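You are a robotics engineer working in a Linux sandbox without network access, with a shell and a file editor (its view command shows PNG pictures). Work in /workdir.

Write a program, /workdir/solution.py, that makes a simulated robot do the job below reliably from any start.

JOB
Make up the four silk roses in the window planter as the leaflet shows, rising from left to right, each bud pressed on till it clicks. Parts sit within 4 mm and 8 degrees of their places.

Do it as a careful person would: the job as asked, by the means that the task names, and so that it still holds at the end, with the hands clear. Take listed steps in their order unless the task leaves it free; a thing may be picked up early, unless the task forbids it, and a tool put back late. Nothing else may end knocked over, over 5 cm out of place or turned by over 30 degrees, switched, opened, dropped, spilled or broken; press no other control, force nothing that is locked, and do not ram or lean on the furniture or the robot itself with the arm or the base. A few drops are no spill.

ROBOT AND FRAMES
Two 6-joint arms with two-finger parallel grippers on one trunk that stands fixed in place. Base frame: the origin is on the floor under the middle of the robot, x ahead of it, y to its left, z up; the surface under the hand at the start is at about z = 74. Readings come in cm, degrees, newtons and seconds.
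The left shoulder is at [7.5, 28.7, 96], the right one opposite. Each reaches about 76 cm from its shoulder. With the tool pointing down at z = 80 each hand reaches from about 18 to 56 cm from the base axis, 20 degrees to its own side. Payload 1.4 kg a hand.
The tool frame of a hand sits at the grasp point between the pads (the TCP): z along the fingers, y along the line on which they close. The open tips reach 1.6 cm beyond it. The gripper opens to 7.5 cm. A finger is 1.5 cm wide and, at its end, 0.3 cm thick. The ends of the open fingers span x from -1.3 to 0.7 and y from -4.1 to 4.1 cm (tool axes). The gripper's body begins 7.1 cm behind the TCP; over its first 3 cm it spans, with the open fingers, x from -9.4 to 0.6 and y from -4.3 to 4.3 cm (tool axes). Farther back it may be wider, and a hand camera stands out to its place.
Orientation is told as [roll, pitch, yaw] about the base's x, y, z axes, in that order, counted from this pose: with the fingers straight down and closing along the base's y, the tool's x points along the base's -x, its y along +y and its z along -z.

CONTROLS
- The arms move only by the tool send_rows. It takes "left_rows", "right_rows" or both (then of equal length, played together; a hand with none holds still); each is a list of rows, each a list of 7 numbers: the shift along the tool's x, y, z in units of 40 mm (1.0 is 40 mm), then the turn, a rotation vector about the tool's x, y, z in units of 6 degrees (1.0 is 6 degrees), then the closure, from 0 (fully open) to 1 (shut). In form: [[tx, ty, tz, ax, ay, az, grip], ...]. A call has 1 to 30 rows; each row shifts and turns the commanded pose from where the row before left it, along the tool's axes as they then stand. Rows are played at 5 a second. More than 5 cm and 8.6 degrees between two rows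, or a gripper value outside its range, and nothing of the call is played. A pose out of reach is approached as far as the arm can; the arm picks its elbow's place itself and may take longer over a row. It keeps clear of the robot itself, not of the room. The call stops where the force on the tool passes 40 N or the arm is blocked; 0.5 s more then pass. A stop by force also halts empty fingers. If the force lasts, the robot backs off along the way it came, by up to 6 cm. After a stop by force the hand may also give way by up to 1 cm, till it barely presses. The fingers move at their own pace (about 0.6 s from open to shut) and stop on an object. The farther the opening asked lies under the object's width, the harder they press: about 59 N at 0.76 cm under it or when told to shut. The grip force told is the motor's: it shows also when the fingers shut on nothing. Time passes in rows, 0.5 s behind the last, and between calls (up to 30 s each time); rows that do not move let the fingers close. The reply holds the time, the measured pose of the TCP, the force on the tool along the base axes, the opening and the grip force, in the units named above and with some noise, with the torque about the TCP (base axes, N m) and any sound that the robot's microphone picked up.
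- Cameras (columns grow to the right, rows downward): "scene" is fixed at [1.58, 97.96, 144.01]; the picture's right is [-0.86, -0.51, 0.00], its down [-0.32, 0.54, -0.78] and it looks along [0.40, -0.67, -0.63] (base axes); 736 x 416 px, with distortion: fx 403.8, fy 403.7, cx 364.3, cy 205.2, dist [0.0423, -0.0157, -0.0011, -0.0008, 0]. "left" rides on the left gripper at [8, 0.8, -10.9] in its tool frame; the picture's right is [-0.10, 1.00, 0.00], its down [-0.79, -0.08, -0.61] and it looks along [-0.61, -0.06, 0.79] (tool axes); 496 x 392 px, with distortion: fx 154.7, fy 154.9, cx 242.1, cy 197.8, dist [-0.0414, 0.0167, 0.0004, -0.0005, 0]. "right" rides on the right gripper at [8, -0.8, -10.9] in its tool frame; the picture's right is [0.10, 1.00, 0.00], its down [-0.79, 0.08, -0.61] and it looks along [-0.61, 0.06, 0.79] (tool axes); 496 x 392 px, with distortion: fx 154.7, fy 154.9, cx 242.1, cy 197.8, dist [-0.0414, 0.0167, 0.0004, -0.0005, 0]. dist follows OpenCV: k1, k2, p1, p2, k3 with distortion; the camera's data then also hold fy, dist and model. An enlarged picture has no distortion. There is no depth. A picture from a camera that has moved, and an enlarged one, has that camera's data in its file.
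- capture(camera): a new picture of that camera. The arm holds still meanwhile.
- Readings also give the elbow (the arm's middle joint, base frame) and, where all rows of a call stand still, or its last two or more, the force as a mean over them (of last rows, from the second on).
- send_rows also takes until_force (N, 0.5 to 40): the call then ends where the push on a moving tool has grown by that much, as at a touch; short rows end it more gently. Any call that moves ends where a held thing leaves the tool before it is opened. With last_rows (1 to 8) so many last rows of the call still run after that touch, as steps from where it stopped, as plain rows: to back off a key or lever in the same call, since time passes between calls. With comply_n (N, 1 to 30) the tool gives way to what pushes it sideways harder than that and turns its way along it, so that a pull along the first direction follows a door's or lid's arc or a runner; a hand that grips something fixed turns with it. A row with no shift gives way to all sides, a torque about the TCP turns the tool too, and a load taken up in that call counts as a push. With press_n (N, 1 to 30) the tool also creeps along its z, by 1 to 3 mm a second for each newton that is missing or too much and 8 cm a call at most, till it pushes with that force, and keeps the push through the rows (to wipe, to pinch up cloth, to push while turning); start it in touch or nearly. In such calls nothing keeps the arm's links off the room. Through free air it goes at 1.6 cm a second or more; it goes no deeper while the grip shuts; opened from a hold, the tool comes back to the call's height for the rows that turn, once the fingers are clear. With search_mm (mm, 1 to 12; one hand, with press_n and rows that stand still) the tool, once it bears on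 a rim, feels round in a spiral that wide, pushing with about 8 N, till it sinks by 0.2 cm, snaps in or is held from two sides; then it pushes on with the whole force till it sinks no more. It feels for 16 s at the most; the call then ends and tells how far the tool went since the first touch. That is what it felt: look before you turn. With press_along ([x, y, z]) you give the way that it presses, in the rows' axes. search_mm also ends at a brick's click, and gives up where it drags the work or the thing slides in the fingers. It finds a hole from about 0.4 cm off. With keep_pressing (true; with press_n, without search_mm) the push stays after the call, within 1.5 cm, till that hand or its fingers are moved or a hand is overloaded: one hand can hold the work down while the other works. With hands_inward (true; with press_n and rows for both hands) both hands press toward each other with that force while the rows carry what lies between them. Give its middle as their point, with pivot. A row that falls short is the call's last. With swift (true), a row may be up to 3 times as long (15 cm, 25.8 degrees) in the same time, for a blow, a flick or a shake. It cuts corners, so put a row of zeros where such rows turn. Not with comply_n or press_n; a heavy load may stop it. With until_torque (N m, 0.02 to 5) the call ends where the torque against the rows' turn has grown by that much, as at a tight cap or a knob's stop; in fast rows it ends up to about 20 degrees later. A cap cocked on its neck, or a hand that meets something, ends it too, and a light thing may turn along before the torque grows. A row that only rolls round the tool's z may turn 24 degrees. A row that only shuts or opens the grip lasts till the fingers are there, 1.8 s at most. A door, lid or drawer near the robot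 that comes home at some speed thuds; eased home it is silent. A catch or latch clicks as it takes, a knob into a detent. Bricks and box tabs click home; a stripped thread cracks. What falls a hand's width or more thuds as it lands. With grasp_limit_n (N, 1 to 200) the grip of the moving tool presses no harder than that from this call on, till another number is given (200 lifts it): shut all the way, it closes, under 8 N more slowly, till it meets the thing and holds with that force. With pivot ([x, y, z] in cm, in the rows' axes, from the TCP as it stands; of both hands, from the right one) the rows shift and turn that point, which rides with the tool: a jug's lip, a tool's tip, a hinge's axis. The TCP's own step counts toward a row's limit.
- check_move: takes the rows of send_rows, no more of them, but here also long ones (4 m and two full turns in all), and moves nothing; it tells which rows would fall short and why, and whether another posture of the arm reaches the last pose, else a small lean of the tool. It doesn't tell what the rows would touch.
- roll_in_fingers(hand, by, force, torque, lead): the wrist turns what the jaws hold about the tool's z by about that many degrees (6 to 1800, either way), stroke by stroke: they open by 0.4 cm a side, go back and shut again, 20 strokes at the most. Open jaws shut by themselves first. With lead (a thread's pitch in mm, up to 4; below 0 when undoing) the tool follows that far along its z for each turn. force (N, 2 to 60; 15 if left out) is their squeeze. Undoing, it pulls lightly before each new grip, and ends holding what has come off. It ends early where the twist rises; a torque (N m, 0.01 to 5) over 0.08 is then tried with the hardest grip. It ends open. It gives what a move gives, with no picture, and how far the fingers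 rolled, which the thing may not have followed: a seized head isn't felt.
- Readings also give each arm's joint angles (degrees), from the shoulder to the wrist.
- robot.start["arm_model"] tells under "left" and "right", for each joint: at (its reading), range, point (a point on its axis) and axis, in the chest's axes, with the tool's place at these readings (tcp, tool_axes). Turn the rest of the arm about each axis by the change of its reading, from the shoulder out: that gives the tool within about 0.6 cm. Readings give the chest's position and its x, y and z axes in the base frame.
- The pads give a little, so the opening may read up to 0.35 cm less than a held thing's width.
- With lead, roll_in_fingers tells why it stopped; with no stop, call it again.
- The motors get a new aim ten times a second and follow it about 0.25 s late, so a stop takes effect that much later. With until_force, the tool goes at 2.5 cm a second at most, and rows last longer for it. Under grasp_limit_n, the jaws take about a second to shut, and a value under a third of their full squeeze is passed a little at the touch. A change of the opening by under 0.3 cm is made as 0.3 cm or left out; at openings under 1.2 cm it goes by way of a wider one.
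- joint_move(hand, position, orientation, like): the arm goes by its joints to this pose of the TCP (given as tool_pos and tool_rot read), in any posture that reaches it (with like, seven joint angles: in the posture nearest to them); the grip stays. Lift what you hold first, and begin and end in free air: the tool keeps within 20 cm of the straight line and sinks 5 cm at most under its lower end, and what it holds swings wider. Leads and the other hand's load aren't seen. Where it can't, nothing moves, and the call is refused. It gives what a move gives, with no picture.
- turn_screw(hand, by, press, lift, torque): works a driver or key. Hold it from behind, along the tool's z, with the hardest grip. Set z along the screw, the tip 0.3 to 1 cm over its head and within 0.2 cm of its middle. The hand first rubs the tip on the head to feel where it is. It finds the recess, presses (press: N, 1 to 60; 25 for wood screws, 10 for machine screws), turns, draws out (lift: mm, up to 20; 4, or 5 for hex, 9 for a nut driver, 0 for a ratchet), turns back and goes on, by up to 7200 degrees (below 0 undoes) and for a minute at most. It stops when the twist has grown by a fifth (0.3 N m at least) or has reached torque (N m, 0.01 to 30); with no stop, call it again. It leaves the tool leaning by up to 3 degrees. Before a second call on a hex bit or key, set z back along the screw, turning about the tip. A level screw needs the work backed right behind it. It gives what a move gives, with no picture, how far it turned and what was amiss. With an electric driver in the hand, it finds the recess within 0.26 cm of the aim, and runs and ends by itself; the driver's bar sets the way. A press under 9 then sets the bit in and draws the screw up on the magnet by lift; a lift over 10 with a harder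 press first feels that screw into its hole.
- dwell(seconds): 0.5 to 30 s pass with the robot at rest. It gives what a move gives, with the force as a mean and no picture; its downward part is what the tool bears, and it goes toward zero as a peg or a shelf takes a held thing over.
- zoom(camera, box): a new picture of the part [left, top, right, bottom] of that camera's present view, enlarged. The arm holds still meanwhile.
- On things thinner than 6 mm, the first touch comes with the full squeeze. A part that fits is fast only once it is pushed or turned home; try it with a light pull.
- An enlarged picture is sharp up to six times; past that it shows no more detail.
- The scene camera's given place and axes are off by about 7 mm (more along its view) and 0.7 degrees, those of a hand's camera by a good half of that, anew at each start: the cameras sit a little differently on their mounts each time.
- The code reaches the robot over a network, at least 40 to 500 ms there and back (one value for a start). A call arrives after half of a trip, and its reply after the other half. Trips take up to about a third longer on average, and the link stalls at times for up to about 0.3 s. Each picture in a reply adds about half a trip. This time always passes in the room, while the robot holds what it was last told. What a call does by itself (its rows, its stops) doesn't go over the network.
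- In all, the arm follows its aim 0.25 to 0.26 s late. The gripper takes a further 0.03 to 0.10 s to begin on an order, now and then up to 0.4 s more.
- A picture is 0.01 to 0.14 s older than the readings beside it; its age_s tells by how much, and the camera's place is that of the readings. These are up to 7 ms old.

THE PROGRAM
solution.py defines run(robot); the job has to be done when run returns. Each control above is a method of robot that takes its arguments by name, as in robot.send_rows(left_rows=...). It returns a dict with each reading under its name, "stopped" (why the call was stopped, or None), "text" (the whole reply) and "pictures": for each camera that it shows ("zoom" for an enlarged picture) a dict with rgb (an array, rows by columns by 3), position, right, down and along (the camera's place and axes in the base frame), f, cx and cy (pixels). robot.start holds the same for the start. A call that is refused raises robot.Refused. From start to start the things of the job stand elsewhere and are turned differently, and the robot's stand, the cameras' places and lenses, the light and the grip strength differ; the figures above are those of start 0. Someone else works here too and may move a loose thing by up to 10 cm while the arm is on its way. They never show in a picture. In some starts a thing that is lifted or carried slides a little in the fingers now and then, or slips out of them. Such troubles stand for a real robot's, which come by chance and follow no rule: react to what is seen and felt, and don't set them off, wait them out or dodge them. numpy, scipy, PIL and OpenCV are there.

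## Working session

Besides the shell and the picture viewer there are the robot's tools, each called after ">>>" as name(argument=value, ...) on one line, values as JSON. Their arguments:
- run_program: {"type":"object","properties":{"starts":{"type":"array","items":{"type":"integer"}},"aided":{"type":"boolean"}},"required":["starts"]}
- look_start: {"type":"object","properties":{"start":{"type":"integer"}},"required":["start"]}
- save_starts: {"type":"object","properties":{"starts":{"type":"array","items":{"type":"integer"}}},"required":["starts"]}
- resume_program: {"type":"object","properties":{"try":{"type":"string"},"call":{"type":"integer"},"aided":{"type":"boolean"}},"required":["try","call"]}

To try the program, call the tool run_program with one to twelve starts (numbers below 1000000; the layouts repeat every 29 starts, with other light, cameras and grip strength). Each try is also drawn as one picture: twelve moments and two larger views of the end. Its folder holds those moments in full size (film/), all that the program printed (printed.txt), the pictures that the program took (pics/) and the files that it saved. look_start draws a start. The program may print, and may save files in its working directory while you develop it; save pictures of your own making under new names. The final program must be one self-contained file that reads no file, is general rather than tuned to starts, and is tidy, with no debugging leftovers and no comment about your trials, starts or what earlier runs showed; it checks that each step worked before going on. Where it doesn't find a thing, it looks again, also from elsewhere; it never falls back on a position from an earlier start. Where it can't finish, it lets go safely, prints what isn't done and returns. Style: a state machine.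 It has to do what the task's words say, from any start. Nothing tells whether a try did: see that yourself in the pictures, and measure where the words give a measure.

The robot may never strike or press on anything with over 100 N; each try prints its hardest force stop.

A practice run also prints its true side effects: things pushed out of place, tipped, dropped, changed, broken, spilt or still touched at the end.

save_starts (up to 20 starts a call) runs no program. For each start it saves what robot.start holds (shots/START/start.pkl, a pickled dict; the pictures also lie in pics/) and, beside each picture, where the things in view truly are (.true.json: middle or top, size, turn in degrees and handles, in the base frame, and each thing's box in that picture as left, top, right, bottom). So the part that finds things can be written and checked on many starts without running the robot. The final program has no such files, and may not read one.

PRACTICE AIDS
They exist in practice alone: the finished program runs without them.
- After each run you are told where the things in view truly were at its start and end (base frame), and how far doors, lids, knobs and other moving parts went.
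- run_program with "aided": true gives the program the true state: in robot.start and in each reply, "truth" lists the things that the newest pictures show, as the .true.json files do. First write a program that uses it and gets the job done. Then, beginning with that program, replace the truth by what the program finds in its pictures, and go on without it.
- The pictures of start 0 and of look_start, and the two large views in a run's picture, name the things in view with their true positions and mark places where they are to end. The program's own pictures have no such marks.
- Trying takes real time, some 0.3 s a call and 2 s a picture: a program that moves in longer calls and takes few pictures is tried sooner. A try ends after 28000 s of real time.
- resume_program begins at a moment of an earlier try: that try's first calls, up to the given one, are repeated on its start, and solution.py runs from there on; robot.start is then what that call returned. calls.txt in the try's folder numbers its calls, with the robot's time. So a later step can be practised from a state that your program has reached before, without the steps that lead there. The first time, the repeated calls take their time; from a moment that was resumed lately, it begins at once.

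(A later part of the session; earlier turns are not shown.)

View /workdir/pics/m.png

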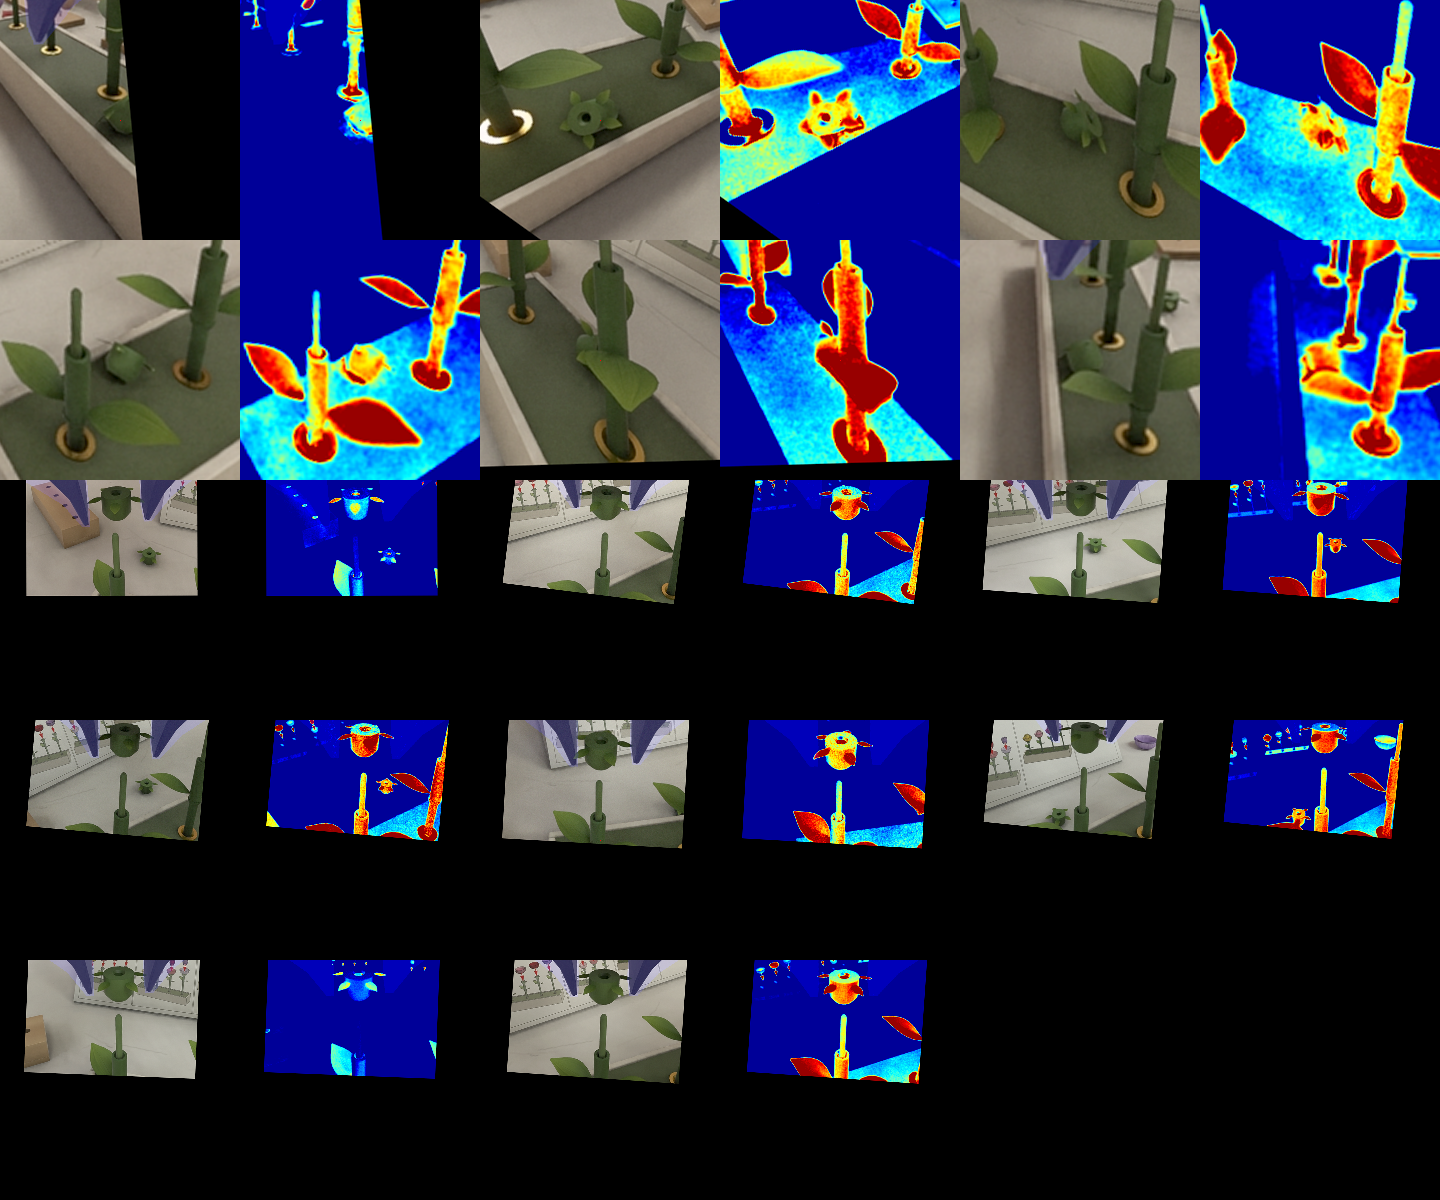

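```bash
cd /workdir && wc -l src/*.py && cat src/00_head.py src/10_geom.py src/20_view.py src/25_shapes.py
```

```text
    21 src/00_head.py
   240 src/10_geom.py
   130 src/20_view.py
   261 src/25_shapes.py
   144 src/30_calib.py
   410 src/50_world.py
   152 src/60_arm.py
   274 src/70_plan.py
   457 src/80_job.py
  2089 total
"""Makes up the planter of four silk roses with two arms.

The robot first calibrates its arms from its own pictures and maps the table. A state machine
then takes the parts in the leaflet's order (stems, sprigs, calyxes, petal rings, buds), sets each
in its place by sight and touch, and checks it before it goes on. Parts that lie the wrong way up,
or out of reach of the hand that fits them, are first set down and taken anew.

Lengths are in cm and angles in radians; poses are 4 x 4 matrices in the base frame.
"""
import copy
import functools
import itertools
from dataclasses import dataclass, replace
from enum import Enum, auto

import cv2
import numpy as np
from scipy import ndimage
from scipy.spatial import cKDTree
from scipy.spatial.transform import Rotation

# ---------------------------------------------------------------------------------------------
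# Geometry
# ---------------------------------------------------------------------------------------------

DEG = np.pi / 180
X, Y, Z = np.eye(3)
TABLE_Z = 74.0
TOOL_DOWN = np.diag([-1.0, 1.0, -1.0])


def norm(v):
    return np.sqrt(np.einsum("...i,...i", v, v))


def unit(v):
    return np.asarray(v, float) / (norm(v)[..., None] + 1e-12)


def angle_between(a, b):
    return np.arccos(np.clip((unit(a) * unit(b)).sum(-1), -1, 1))


def wrapped(angle):
    return (angle + np.pi) % (2 * np.pi) - np.pi


def rot(vector):
    return cv2.Rodrigues(np.asarray(vector, float))[0]


def rotvec(R):
    return Rotation.from_matrix(R).as_rotvec()


def about(axis, angle):
    """Rotation about coordinate axis 0, 1 or 2, for one angle or an array of them."""
    i, j = (axis + 1) % 3, (axis + 2) % 3
    R = np.zeros(np.shape(angle) + (3, 3))
    R[..., axis, axis] = 1
    R[..., i, i] = R[..., j, j] = np.cos(angle)
    R[..., j, i] = np.sin(angle)
    R[..., i, j] = -R[..., j, i]
    return R


def swing(a, b):
    """The smallest rotation that takes direction a to direction b."""
    axis = np.cross(a, b)
    if norm(axis) < 1e-9:
        axis = np.cross(a, [0.6, 0.8, 0.1])
    return rot(unit(axis) * angle_between(a, b))


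def pose(R, p):
    T = np.zeros(np.broadcast_shapes(np.shape(R)[:-2], np.shape(p)[:-1]) + (4, 4))
    T[..., :3, :3], T[..., :3, 3], T[..., 3, 3] = R, p, 1
    return T


def spun(angle):
    return pose(about(2, angle), np.zeros(3))


def turned(R, centre):
    return pose(R, centre - R @ centre)


def inverse(T):
    R = T[..., :3, :3].swapaxes(-1, -2)
    return pose(R, -(R @ T[..., :3, 3:])[..., 0])


def shifted(T, by):
    return pose(T[..., :3, :3], T[..., :3, 3] + by)


def transform(T, points):
    """Points (one, or n x 3) carried by one pose or by each of a stack of poses."""
    points = np.asarray(points, float)
    if points.ndim == 1:
        return T[..., :3, :3] @ points + T[..., :3, 3]
    return points @ T[..., :3, :3].swapaxes(-1, -2) + T[..., None, :3, 3]


def straight(A, B, step=1.0, turn=5 * DEG):
    """Poses along the straight way from A to B, without A."""
    shift, spin = B[:3, 3] - A[:3, 3], rotvec(A[:3, :3].T @ B[:3, :3])
    n = int(max(norm(shift) / step, norm(spin) / turn)) + 1
    return np.array([pose(A[:3, :3] @ rot(spin * s), A[:3, 3] + shift * s)
                     for s in np.arange(1, n + 1) / n])


def lattice(low, high, step):
    """Points that fill a box, faces included."""
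    axes = [np.linspace(a, b, int(np.ceil((b - a) / step - 1e-9)) + 1) for a, b in zip(low, high)]
    return np.stack(np.meshgrid(*axes, indexing="ij"), -1).reshape(-1, 3)


def corners(low, high):
    return np.array(list(itertools.product(*zip(low, high))), float)


def thinned(points, count):
    """So many of the points, spread as widely as can be, beginning with the first."""
    chosen, distance = [0], np.full(len(points), np.inf)
    while len(chosen) < min(count, len(points)):
        distance = np.minimum(distance, norm(points - points[chosen[-1]]))
        chosen.append(distance.argmax())
    return points[chosen]


def lathe(profile, sides=32):
    """Circles about z, from (radius, height) pairs."""
    a = np.arange(sides) * 2 * np.pi / sides
    return np.concatenate([np.c_[r * np.cos(a), r * np.sin(a), np.full(sides, z)] for r, z in profile])


# ---------------------------------------------------------------------------------------------
# The arms: kinematics, and the errors between the motors' readings and the true hand
# ---------------------------------------------------------------------------------------------

SHOULDER = {"left": np.array([6.0, 30.0, 96.0]), "right": np.array([6.0, -30.0, 96.0])}
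UPPER_ARM, FOREARM, FOREARM_BEND, WRIST_LINK, SHOULDER_LINK = 26.4, 25.23, 13.76 * DEG, 7.4, 2.0
WRIST_TO_TCP = np.array([4.4, 0.0, 16.63])
# Joints: azimuth, shoulder, elbow, wrist pitch, wrist swing, roll.
JOINT_LOW = np.array([-140, -88, 32, -88, -88, -118]) * DEG
JOINT_HIGH = np.array([140, 118, 175, 88, 88, 118]) * DEG
JOINT_USUAL = np.array([0, 10, 90, 60, 0, 0]) * DEG
CAMERA_MOUNT = {"left": pose(rot(np.array([-28.41, -31.38, 91.83]) * DEG), [8.0, 0.79, -11.03]),
                "right": pose(rot(np.array([-30.54, -27.74, 81.17]) * DEG), [8.0, -0.79, -10.9])}


def link_frames(side, q, flaws=np.tile(np.eye(4), (5, 1, 1))):
    """Poses at the shoulder, the elbow, the wrist's two pivots and the TCP."""
    q = np.moveaxis(q, -1, 0)
    base = pose(np.eye(3), SHOULDER[side]) @ flaws[0] @ spun(q[0])
    shoulder = base @ flaws[1] @ pose(about(1, q[1]), SHOULDER_LINK * X)
    elbow = shoulder @ pose(about(1, q[2] - FOREARM_BEND), UPPER_ARM * Z) @ flaws[2]
    pitch = elbow @ pose(about(1, q[3] + FOREARM_BEND), FOREARM * Z) @ flaws[3]
    wrist = pitch @ pose(about(0, q[4]), WRIST_LINK * Z) @ flaws[4] @ spun(q[5])
    return shoulder, elbow, pitch, wrist, wrist @ pose(np.eye(3), WRIST_TO_TCP)


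def forward(side, q):
    return link_frames(side, q)[-1]


def joints_for(side, T):
    """Joint angles for TCP poses; the elbow comes out straight where a pose is out of reach."""
    R = T[..., :3, :3]
    w = T[..., :3, 3] - R @ WRIST_TO_TCP - SHOULDER[side]
    azimuth = np.arctan2(w[..., 1], w[..., 0])
    M = about(2, -azimuth) @ R
    pitch = np.arctan2(M[..., 0, 2], M[..., 2, 2]) % (2 * np.pi)
    out = norm(w[..., :2]) - SHOULDER_LINK - WRIST_LINK * np.sin(pitch)
    up = w[..., 2] - WRIST_LINK * np.cos(pitch)
    c = np.clip((out ** 2 + up ** 2 - UPPER_ARM ** 2 - FOREARM ** 2) / (2 * UPPER_ARM * FOREARM), -1, 1)
    bend = np.arccos(c)
    shoulder = np.arctan2(out, up) - np.arctan2(FOREARM * np.sin(bend), UPPER_ARM + FOREARM * c)
    elbow = bend + FOREARM_BEND
    return np.stack([azimuth, shoulder, elbow, pitch - shoulder - elbow,
                     -np.arcsin(np.clip(M[..., 1, 2], -1, 1)), np.arctan2(M[..., 1, 0], M[..., 1, 1])], -1)


def gravity_torques(side, q):
    """Rough torques (N m) of the links' weights about the joints."""
    shoulder, elbow, pitch, wrist, _ = link_frames(side, q)
    joints = [(shoulder, 1), (elbow, 1), (pitch, 1), (pitch @ pose(np.eye(3), WRIST_LINK * Z), 0), (wrist, 2)]
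    weights = [(13.7, transform(shoulder, UPPER_ARM / 2 * Z)), (9.8, transform(elbow, FOREARM / 2 * Z)),
               (4.6, transform(pitch, WRIST_LINK / 2 * Z)), (3.9, transform(wrist, 2 * Z)),
               (6.9, transform(wrist, [-0.5, 0, 8]))]
    torques = np.zeros(np.shape(q))
    for j, (frame, axis) in enumerate(joints):
        moment = sum(newtons * (centre - frame[..., :3, 3]) for newtons, centre in weights[j:])
        torques[..., j + 1] = (np.cross(Z, moment) * frame[..., :3, axis]).sum(-1) / 100
    return torques


class ArmModel:
    """Where the hand and its camera truly are, given the joint angles that the motors read."""

    # Rows of six: the joints' offsets, sag per N m, play and gain; then turn and shift of the camera,
    # of the arm's base and of its four links.
    USUAL = np.r_[np.zeros(6), np.array([0, 0.04, 0.12, 0.22, 0.35, 0]) * DEG,
                  np.array([0, 0, 0, 0.12, 0.15, 0.3]) * DEG, np.zeros(42)]
    SPREAD = np.r_[np.array([0.5, 0.6, 0.6, 3, 3, 3]) * DEG, np.array([1e-3, 0.03, 0.08, 0.2, 0.4, 1e-3]) * DEG,
                   np.array([1e-3, 0.03, 1e-3, 0.08, 0.12, 0.15]) * DEG, [0.002, 0.002, 0.003, 0.003, 0.006, 0.002],
                   np.repeat([0.35 * DEG, 0.35, 0.3 * DEG, 1.0] + [0.12 * DEG, 0.06] * 4, 3)]

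    def __init__(self, side):
        self.side = side
        self.fingers = np.eye(4)         # the TCP as the camera shows it, in the modelled TCP's frame
        self.white = np.ones(3)          # the table's colour in this hand's camera
        self.set_errors(self.USUAL)

    def set_errors(self, errors):
        self.errors = errors
        camera, *self.flaws = [pose(rot(row[:3]), row[3:]) for row in errors[24:].reshape(-1, 6)]
        self.mount = CAMERA_MOUNT[self.side] @ camera

    def move_world(self, T):
        """Carries everything that this model tells along by the rigid motion T."""
        base = pose(np.eye(3), SHOULDER[self.side])
        flaw = inverse(base) @ T @ base @ self.flaws[0]
        self.set_errors(np.r_[self.errors[:30], rotvec(flaw[:3, :3]), flaw[:3, 3], self.errors[36:]])

    def flange(self, q):
        offset, sag, play, gain = self.errors[:24].reshape(4, 6)
        load = gravity_torques(self.side, q)
        true = q + offset + sag * load + play * np.tanh(load / 0.05) + gain * (q - JOINT_USUAL)
        return link_frames(self.side, true, self.flaws)[-1]

    def tool(self, q):
        return self.flange(q) @ self.fingers

    def camera(self, q):
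        return self.flange(q) @ self.mount

    def camera_in_tool(self):
        return inverse(self.fingers) @ self.mount

    def posture(self, T):
        """The arm's true joint angles, roughly, with the hand truly at T."""
        return joints_for(self.side, shifted(T, -self.flaws[0][:3, 3]))

    def joints(self, T):
        """The readings at which the hand is truly at T."""
        goal = self.posture(T)
        q = goal - self.errors[:6]
        for _ in range(3):
            q = q + goal - self.posture(self.tool(q))
        return q

    def slack(self, T):
        """Angle left to the nearest joint limit at true poses T; negative where out of reach."""
        true = self.posture(T)
        q = true - self.errors[:6]
        return np.minimum(np.minimum(q - JOINT_LOW, JOINT_HIGH - q).min(-1), true[..., 2] - JOINT_LOW[2])


# ---------------------------------------------------------------------------------------------
# Pictures
# ---------------------------------------------------------------------------------------------

FULL_OPEN = 7.5
# Sections through a finger: tool z, its x from and to, its thickness. First all that it fills,
# then its tip as the hand's camera sees it.
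FINGER_SECTIONS = [(1.6, -0.55, 0.58, 0.33), (-0.8, -2.7, 0.58, 1.1), (-2.9, -5.0, 0.58, 2.5),
                   (-4.6, -9.3, 0.58, 4.0), (-7.0, -9.3, 0.58, 4.0)]
TIP_SECTIONS = [(1.6, -0.47, 0.55, 0.27), (-0.85, -2.48, 0.55, 0.76), (-2.9, -5.0, 0.55, 1.54)]
PLAIN, GREEN, YELLOW, PINK, RED, VIOLET, WOOD, PALE, DARK, HIDDEN = range(10)
# Hue from and to (degrees), saturation from and to, once the table has been made grey.
COLOUR_RANGES = {WOOD: (18, 40, 0.24, 0.62), PALE: (50, 76, 0.14, 0.42), YELLOW: (39, 58, 0.42, 1.01),
                 GREEN: (72, 160, 0.2, 1.01), PINK: (-50, -11, 0.22, 1.01), RED: (-11, 10, 0.5, 1.01),
                 VIOLET: (-130, -60, 0.17, 1.01)}


def finger_pieces(opening, sections):
    pieces = []
    for sign in (-1, 1):
        cuts = [[(x, sign * (opening / 2 + y), z) for x in (x0, x1) for y in (0, thick)]
                for z, x0, x1, thick in sections]
        pieces += [np.array(a + b) for a, b in zip(cuts, cuts[1:])]
    return pieces


def gripper_pieces(opening):
    """The fingers and the gripper's body as convex pieces in the tool frame."""
    return [corners([-9.4, -5.0, -9.0], [0.6, 5.0, -6.3]), corners([-7.4, -3.0, -15.0], [-1.4, 3.0, -9.0]),
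            *finger_pieces(opening, FINGER_SECTIONS)]


def camera_pose(picture):
    u, _, v = np.linalg.svd(np.array([picture["right"], picture["down"], picture["along"]]).T)
    return pose(u @ v, picture["position"])


class View:
    """An enlarged picture from a hand's camera; other_hand is the other arm's model, joints and opening."""

    def __init__(self, model, picture, opening, other_hand):
        self.model, self.opening, self.other_hand = model, opening, other_hand
        self.rgb = np.ascontiguousarray(picture["rgb"], np.uint8)
        self.f, self.centre = picture["f"], np.array([picture["cx"], picture["cy"]])
        self.K = np.array([[self.f, 0, self.centre[0]], [0, self.f, self.centre[1]], [0, 0, 1]])
        self.size = np.array(self.rgb.shape[1::-1])
        self.q = joints_for(model.side, camera_pose(picture) @ inverse(CAMERA_MOUNT[model.side]))
        self.refresh()

    def refresh(self):
        """Works out the camera's pose and each pixel's colour class from the arm's present model."""
        self.T = self.model.camera(self.q)
        self.eye, self.tool = self.T[:3, 3], self.model.tool(self.q)
        balanced = cv2.GaussianBlur(self.rgb.astype(np.float32), (0, 0), 0.8) / self.model.white.astype(np.float32)
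        hue, saturation, value = cv2.split(cv2.cvtColor(balanced, cv2.COLOR_RGB2HSV))
        hue = (hue + 180) % 360 - 180
        self.labels = np.zeros(hue.shape, np.uint8)
        for colour, (h0, h1, s0, s1) in COLOUR_RANGES.items():
            self.labels[(hue >= h0) & (hue < h1) & (saturation >= s0) & (saturation < s1)] = colour
        self.labels[(hue >= 26) & (hue < 40) & (saturation >= 0.62)] = YELLOW
        self.labels[saturation * value < 6] = PLAIN
        model, q, opening = self.other_hand
        hands = ((self.tool, self.opening), (model.tool(q), opening))
        self.hide([transform(T, piece) for T, width in hands for piece in gripper_pieces(width)])

    def hide(self, pieces, spare=()):
        margin = 2 * int(self.f / 250) + 3
        covered = cv2.dilate(self.silhouette(pieces), np.ones((margin, margin))) > 0
        if spare:
            covered &= cv2.dilate(np.isin(self.labels, spare).astype(np.uint8), np.ones((15, 15))) == 0
        self.labels = np.where(covered, HIDDEN, self.labels)

    def without(self, pieces, spare=()):
        """A copy in which nothing counts that lies before or behind the convex pieces, but the spared colours."""
        view = copy.copy(self)
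        view.hide(pieces, spare)
        return view

    def with_brass(self):
        """A copy in which all shades of brass count as yellow."""
        view = copy.copy(self)
        view.labels = np.where(self.labels == WOOD, YELLOW, self.labels)
        return view

    def thickened(self, colour, pixels):
        """A copy in which the colour reaches so many pixels farther."""
< truncated lines 359-397 >
...ront) - self.depth(back)))[..., None]
                pixels = np.rint(self.project(np.vstack([front, *cuts])) * 8).astype(np.int32)
                cv2.fillConvexPoly(mask, cv2.convexHull(pixels), 1, shift=3)
        return mask


# ---------------------------------------------------------------------------------------------
# The kit's parts. Each has its origin at the middle of its foot and z along its hole.
# ---------------------------------------------------------------------------------------------

@dataclass
class Piece:
    """A convex piece of a thing, its colour, and how far its true outline may be from this one."""
    points: np.ndarray
    colour: int
    roughness: float


def above(pieces, height):
    """What shows of an upright thing's pieces above a height."""
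    return [Piece(np.maximum(piece.points, [-np.inf, -np.inf, height]), piece.colour, piece.roughness)
            for piece in pieces if piece.points[:, 2].max() > height + 0.1]


def leaf(heading, root, tip, width, arch, peak):
    """A blade from root to tip (each radius and height), as two convex halves."""
    s = np.linspace(0, 1, 11)[:, None]
    root, tip = np.array([root[0], 0, root[1]]), np.array([tip[0], 0, tip[1]])
    face = np.cross(unit(tip - root), Y)
    rib = root + s * (tip - root) + arch * 4 * s * (1 - s) * face
    half = (width / 2 * np.sin(np.pi * s ** peak) + 0.02) * Y
    blade = np.stack([rib - half, rib - 0.04 * face, rib + half], 1) @ about(2, heading).T
    return [blade[:6].reshape(-1, 3), blade[5:].reshape(-1, 3)]


class Shape:
    """A turned body (convex profiles of radius and height) with any leaves set evenly round it."""

    def __init__(self, name, profiles, grip_width, grip_heights, depth, gap=1.5, grip_force=25, roughness=0.035,
                 lying=(90, 0), leaves=0, **blade):
        self.name, self.roughness, self.leaves = name, roughness, leaves
        self.grip_width, self.grip_heights, self.grip_force = grip_width, grip_heights, grip_force
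        self.open_width = grip_width + 1.6
        self.depth = depth               # how far its foot goes past the stem's tip or the socket's rim
        self.hover = depth + gap         # how high over its seat it is lined up
        self.lying = about(1, lying[0] * DEG) @ about(2, lying[1] * DEG)      # its attitude when laid on its side
        self.body = [lathe(profile) for profile in profiles]
        self.blades = [half for k in range(leaves) for half in leaf(2 * np.pi * (k / leaves + 0.25), **blade)]
        self.radii, self.heights = np.concatenate(profiles).T
        self.height = self.heights.max()
        self.middle = self.height / 2 * Z
        rings = [(self.radius_at(z), z) for z in np.linspace(0, self.height, int(self.height / 0.35) + 1)]
        self.core = np.concatenate([lathe([(r, z)], int(r * 14) + 3) for r, z in rings])
        self.skin = np.concatenate([self.core, *self.blades])
        self.extent = norm(self.skin - self.middle).max()
        ribs = [half[7::9] for half in self.blades]
        self.marrow = np.concatenate([thinned(self.core * 0.95 + 0.05 * self.middle, 24), *ribs, *ribs])
        around = self.core + 0.7 * unit(self.core - np.clip(self.core, 0.8 * Z, (self.height - 0.8) * Z))
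        self.halo = thinned(around[cKDTree(self.skin).query(around)[0] > 0.5], 24)

    def radius_at(self, z):
        return np.interp(z, self.heights, self.radii)

    def pieces(self, colour, T=np.eye(4)):
        return ([Piece(transform(T, points), colour, self.roughness) for points in self.body]
                + [Piece(transform(T, points), colour, 0.07) for points in self.blades])

    def attitudes(self):
        """Rotations that cover every way in which it can lie."""
        step = np.pi / np.ceil(np.pi / min(1.3 / self.extent, 18 * DEG))
        spins = np.arange(0, 2 * np.pi / self.leaves, step) if self.leaves else [0]
        angles = [(heading, tilt, spin) for tilt in np.arange(0, np.pi + 0.01, step) for spin in spins
                  for heading in np.linspace(0, 2 * np.pi, int(2 * np.pi * abs(np.sin(tilt)) / step) + 2)[:-1]]
        return Rotation.from_euler("ZYZ", angles).as_matrix()


SPIKE = 7.2                              # a stem's thin end, from its collar to its tip


def stem_shape(name, length):
    collar = length - SPIKE
    return Shape(name, [[(0.25, 0), (0.395, 0.2), (0.395, collar - 0.6)],
                        [(0.395, collar - 0.6), (0.59, collar - 0.2), (0.59, collar)],
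                        [(0.215, collar), (0.215, length - 0.2), (0.15, length - 0.06), (0.03, length)]],
                 grip_width=0.43, grip_heights=[length - 3.0, length - 5.0], depth=3.6)


STEMS = [stem_shape(f"{name} stem", 13.2 + 2 * i) for i, name in enumerate(("short", "middle", "tall", "tallest"))]
SPRIG = Shape("leaf sprig", [[(0.54, 0), (0.54, 4.0)]], grip_width=1.08, grip_heights=[3.1, 2.4], depth=7.4,
              lying=(103, 0), leaves=2, root=(0.46, 0.48), tip=(4.2, 2.01), width=2.14, arch=0.265, peak=0.93)
CALYX = Shape("calyx", [[(0.6, 0), (0.88, 0.35), (0.9, 1.6)]],
              grip_width=3.3, grip_heights=[1.25], depth=3.4, grip_force=15,
              lying=(90, 18), leaves=5, root=(0.9, 1.39), tip=(1.8, 1.17), width=0.55, arch=0.04, peak=0.65)
RING = Shape("petal ring", [[(0.95, 0), (2.03, 0.6), (2.56, 1.1), (2.8, 2.15), (2.57, 2.39)]],
             grip_width=5.6, grip_heights=[2.0], depth=1.8, grip_force=12, roughness=0.1)
BUD = Shape("bud", [[(0.82, 0), (1.18, 0.6), (1.37, 1.1), (1.57, 2.2), (1.54, 3.46), (1.37, 3.59)]],
            grip_width=3.1, grip_heights=[2.8], depth=1.1, gap=3.8, grip_force=50, roughness=0.06)
ROSE_COLOURS = [YELLOW, PINK, RED, VIOLET]                          # from left to right
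COLOUR_NAMES = {GREEN: "", YELLOW: "yellow ", PINK: "pink ", RED: "red ", VIOLET: "violet "}

PLANTER_HALF = np.array([16.0, 4.0])
SOCKETS = np.array([[x, 0.0, 5.0] for x in (-12, -4, 4, 12)])       # from left to right
SOCKET_RIMS = [Piece(lathe([(0.9, -0.14), (0.9, 0)]) + socket, YELLOW, 0.04) for socket in SOCKETS]
LEAF_HEADING = 50 * DEG                                             # a sprig's turn against the planter
RACK_HALF = np.array([9.0, 3.0])
RACK_HOLES = np.array([[x, 0.0, 0.8] for x in (-6.75, -2.25, 2.25, 6.75)])
TRAY_HALVES = np.array([(13.2, 2.6), (12.3, 2.6), (10.9, 3.05)])
PLANTER_HEIGHT, RACK_HEIGHT, TRAY_HEIGHT, PIN_HEIGHT = 5.0, 3.5, 1.2, 1.1


# ---------------------------------------------------------------------------------------------
# Fitting a thing's outline to pictures
# ---------------------------------------------------------------------------------------------

def outline(view, pieces, T):
    """Points on the visible outline of the pieces at T, their outward normals in the picture, and their piece."""
    placed = [transform(T, piece.points) for piece in pieces]
    points, normals, owners = [np.zeros((0, 3))], [np.zeros((0, 2))], [np.zeros(0, int)]
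    for index, piece in enumerate(placed):
        pixels = view.project(piece)
        if view.depth(piece).min() < 2 or (pixels.max(0) < 0).any() or (pixels.min(0) > view.size).any():
            continue
        hull = cv2.convexHull(pixels.astype(np.float32), returnPoints=False).ravel()
        following = np.r_[hull[1:], hull[0]]
        edges = pixels[following] - pixels[hull]
        ends = np.cumsum(norm(edges))
        along = np.arange(1.0, ends[-1], 3.0)
        edge = np.searchsorted(ends, along)
        back = ((ends[edge] - along) / norm(edges)[edge])[:, None]
        points.append(piece[hull[edge]] * back + piece[following[edge]] * (1 - back))
        normals.append(edges[edge, ::-1] * [1, -1])
        owners.append(np.full(len(edge), index))
    points, normals, owners = map(np.concatenate, (points, normals, owners))
    pixels, normals = view.project(points), unit(normals)
    beyond = pixels + 2.5 * normals
    seen = view.contains(pixels, 4) & (view.lookup(view.silhouette(placed), beyond, 0) == 0)
    for spots in (beyond, pixels - 2.5 * normals):
        seen &= view.lookup(view.labels, spots, HIDDEN) != HIDDEN
    return points[seen], normals[seen], owners[seen]


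def edge_offsets(view, pixels, normals, colours, reach):
    """How far out along each normal its colour ends (pixels), and whether it does so within reach."""
    steps = np.arange(-reach - 4, reach + 5)
    labels = view.lookup(view.labels, pixels[:, None] + normals[:, None] * steps[:, None], HIDDEN)
    own = labels == colours[:, None]
    inside, outside = np.cumsum(own, 1), np.cumsum(~own & (labels != HIDDEN), 1)
    places = steps[3:-3] + 0.5
    clarity = np.minimum(inside[:, 3:-3] - inside[:, :-6], outside[:, 6:] - outside[:, 3:-3])
    best = (clarity - 1.5 * abs(places) / (reach + 2)).argmax(1)
    fine = places[best, None] + np.arange(-4, 4.1, 0.5)
    spots = (pixels[:, None] + normals[:, None] * fine[..., None]).astype(np.float32)
    profile = cv2.remap(view.rgb, spots[..., 0], spots[..., 1], cv2.INTER_LINEAR, borderMode=cv2.BORDER_REPLICATE)
    change = ndimage.gaussian_filter1d(profile.astype(float), 1.2, axis=1, order=1, mode="nearest")
    slope = (change * unit(change[:, 5:13].sum(1, keepdims=True))).sum(-1)
    weight = np.maximum(slope - 0.6 * slope.max(1, keepdims=True), 0) + 1e-9
    return (fine * weight).sum(1) / weight.sum(1), clarity[np.arange(len(best)), best] >= 2


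@dataclass
class Fit:
    T: np.ndarray
    found: np.ndarray                    # for each view, the length of outline that lies on an edge
    sought: np.ndarray                   # for each view, the length of outline in sight
    doubt: float                         # how far off its place may still be

    @property
    def agreement(self):
        return self.found.sum() / (self.sought.sum() + 0.5)

    @property
    def merit(self):
        return self.found.sum() * self.agreement ** 3


def fit_outline(pieces, T, views, spread, slack=0.6, steps=7, blur=0.03):
    """Moves pose T till the pieces' outline lies on edges in the views, sought up to slack away.

    spread tells how far T may be off: three turns about its own axes, then three shifts along the base's.
    blur tells how well the views agree with each other.
    """
    pivot = np.concatenate([piece.points for piece in pieces]).mean(0)
    colours, roughness = np.array([(piece.colour, piece.roughness) for piece in pieces]).T
    start, prior = T, np.diag(np.asarray(spread, float) ** -2)
    for step in range(steps):
        search = max(slack * 0.7 ** step, 0.1)
        centre, R = transform(T, pivot), T[:3, :3]
        H = prior.copy()
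        g = -prior @ np.r_[rotvec(start[:3, :3].T @ R), centre - transform(start, pivot)]
        lengths = np.zeros((2, len(views)))
        for k, view in enumerate(views):
            points, normals, owners = outline(view, pieces, T)
            if len(points) < 5:
                continue
            pixels = view.project(points)
            outward = np.c_[normals, -(normals * (pixels - view.centre)).sum(1) / view.f] @ view.T[:3, :3].T
            pixel, outward = view.depth(points) / view.f / norm(outward), unit(outward)
            noise = np.sqrt(roughness[owners] ** 2 + (0.5 * pixel) ** 2 + blur ** 2)
            reach = int(max(search, 2 * noise.max()) / np.median(pixel)) + 1
            offsets, found = edge_offsets(view, pixels, normals, colours[owners], reach)
            gaps = offsets * pixel
            weight = found / noise ** 2 / (1 + (gaps / np.maximum(2 * noise, search / 2)) ** 2) ** 2
            weight *= min(1.0, 20 / len(points))
            J = np.c_[np.cross(points - centre, outward) @ R, outward]
            H += J.T @ (J * weight[:, None])
            g += J.T @ (weight * gaps)
            lengths[:, k] = 3 * (pixel * found / (1 + (gaps / noise / 2) ** 4)).sum(), 3 * pixel.sum()
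        move = np.linalg.solve(H, g)
        R = R @ rot(move[:3])
        T = pose(R, centre + move[3:] - R @ pivot)
    return Fit(T, *lengths, np.sqrt(np.linalg.eigvalsh(np.linalg.inv(H)[3:, 3:])[-1]))


def locate(pieces, T, view, turns=(1e-4, 1e-4, 1e-4), reach=1.6):
    """Fits the pieces to one view, after trying all shifts up to reach across the line of sight."""
    points, normals, owners = outline(view, pieces, T)
    if len(points) > 5:
        points, normals, owners = (values[::len(values) // 150 + 1] for values in (points, normals, owners))
        colours, roughness = np.array([(piece.colour, piece.roughness) for piece in pieces])[owners].T
        shifts = lattice([-reach, -reach, 0], [reach, reach, 0], 0.1) @ swing(Z, points.mean(0) - view.eye).T
        pixels = view.project(points + shifts[:, None])
        band = normals * ((0.1 + roughness) * view.f / view.depth(points))[:, None]
        inner, outer = (view.lookup(view.labels, pixels + side * band, HIDDEN) for side in (-1, 1))
        scores = ((inner == colours) & (outer != colours) & (outer != HIDDEN)).mean(1)
        T = shifted(T, shifts[(scores - 0.08 * (norm(shifts) / reach) ** 2).argmax()])
    return fit_outline(pieces, T, [view], [*turns, 0.15, 0.15, 0.15], slack=0.4)


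def measure(pieces, T, views, spread):
    """The pose of the pieces, as placed in the first view and turned in all; None if a view doesn't show them."""
    middle = np.concatenate([piece.points for piece in pieces]).mean(0)
    views = [copy.copy(view) for view in views]
    for view in views:
        fit = locate(pieces, T, view, spread[:3])
        note(' see', fit, transform(fit.T - T, middle))  #DEV
        if fit.agreement < 0.4:
            return None
        if view is views[0]:
            T = shifted(T, transform(fit.T - T, middle))
        else:
            view.eye = view.eye - transform(fit.T - T, middle)
    fit = fit_outline(pieces, T, views, spread, slack=0.5)
    note(' measure', fit)  #DEV
    return fit.T


def offset_between(pieces, views, others, other_views):
    """How much farther than thought the other pieces lie from the first, or None if that can't be seen.

    Both are found in each picture, so that an error in its camera's place drops out.
    """
    directions, offsets = [], []
    middle = np.concatenate([piece.points for piece in others]).mean(0)
    for view, other_view in zip(views, other_views):
        fits = locate(pieces, np.eye(4), view), locate(others, np.eye(4), other_view)
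        note(' pair', *fits, fits[0].T[:3, 3], fits[1].T[:3, 3], 'sight', middle - view.eye)  #DEV
        if any(fit.agreement < 0.4 for fit in fits):
            return None
        level = unit(np.cross(middle - view.eye, Z))
        for direction in (level, 0.35 * np.cross(level, unit(middle - view.eye))):
            directions.append(direction)
            offsets.append(direction @ (fits[1].T - fits[0].T)[:3, 3])
    offset = np.linalg.lstsq(directions, offsets, rcond=None)[0]
    note(' offset', offset, 'res', norm(directions @ offset - offsets))  #DEV
    return offset if norm(directions @ offset - offsets) < 0.15 else None
```

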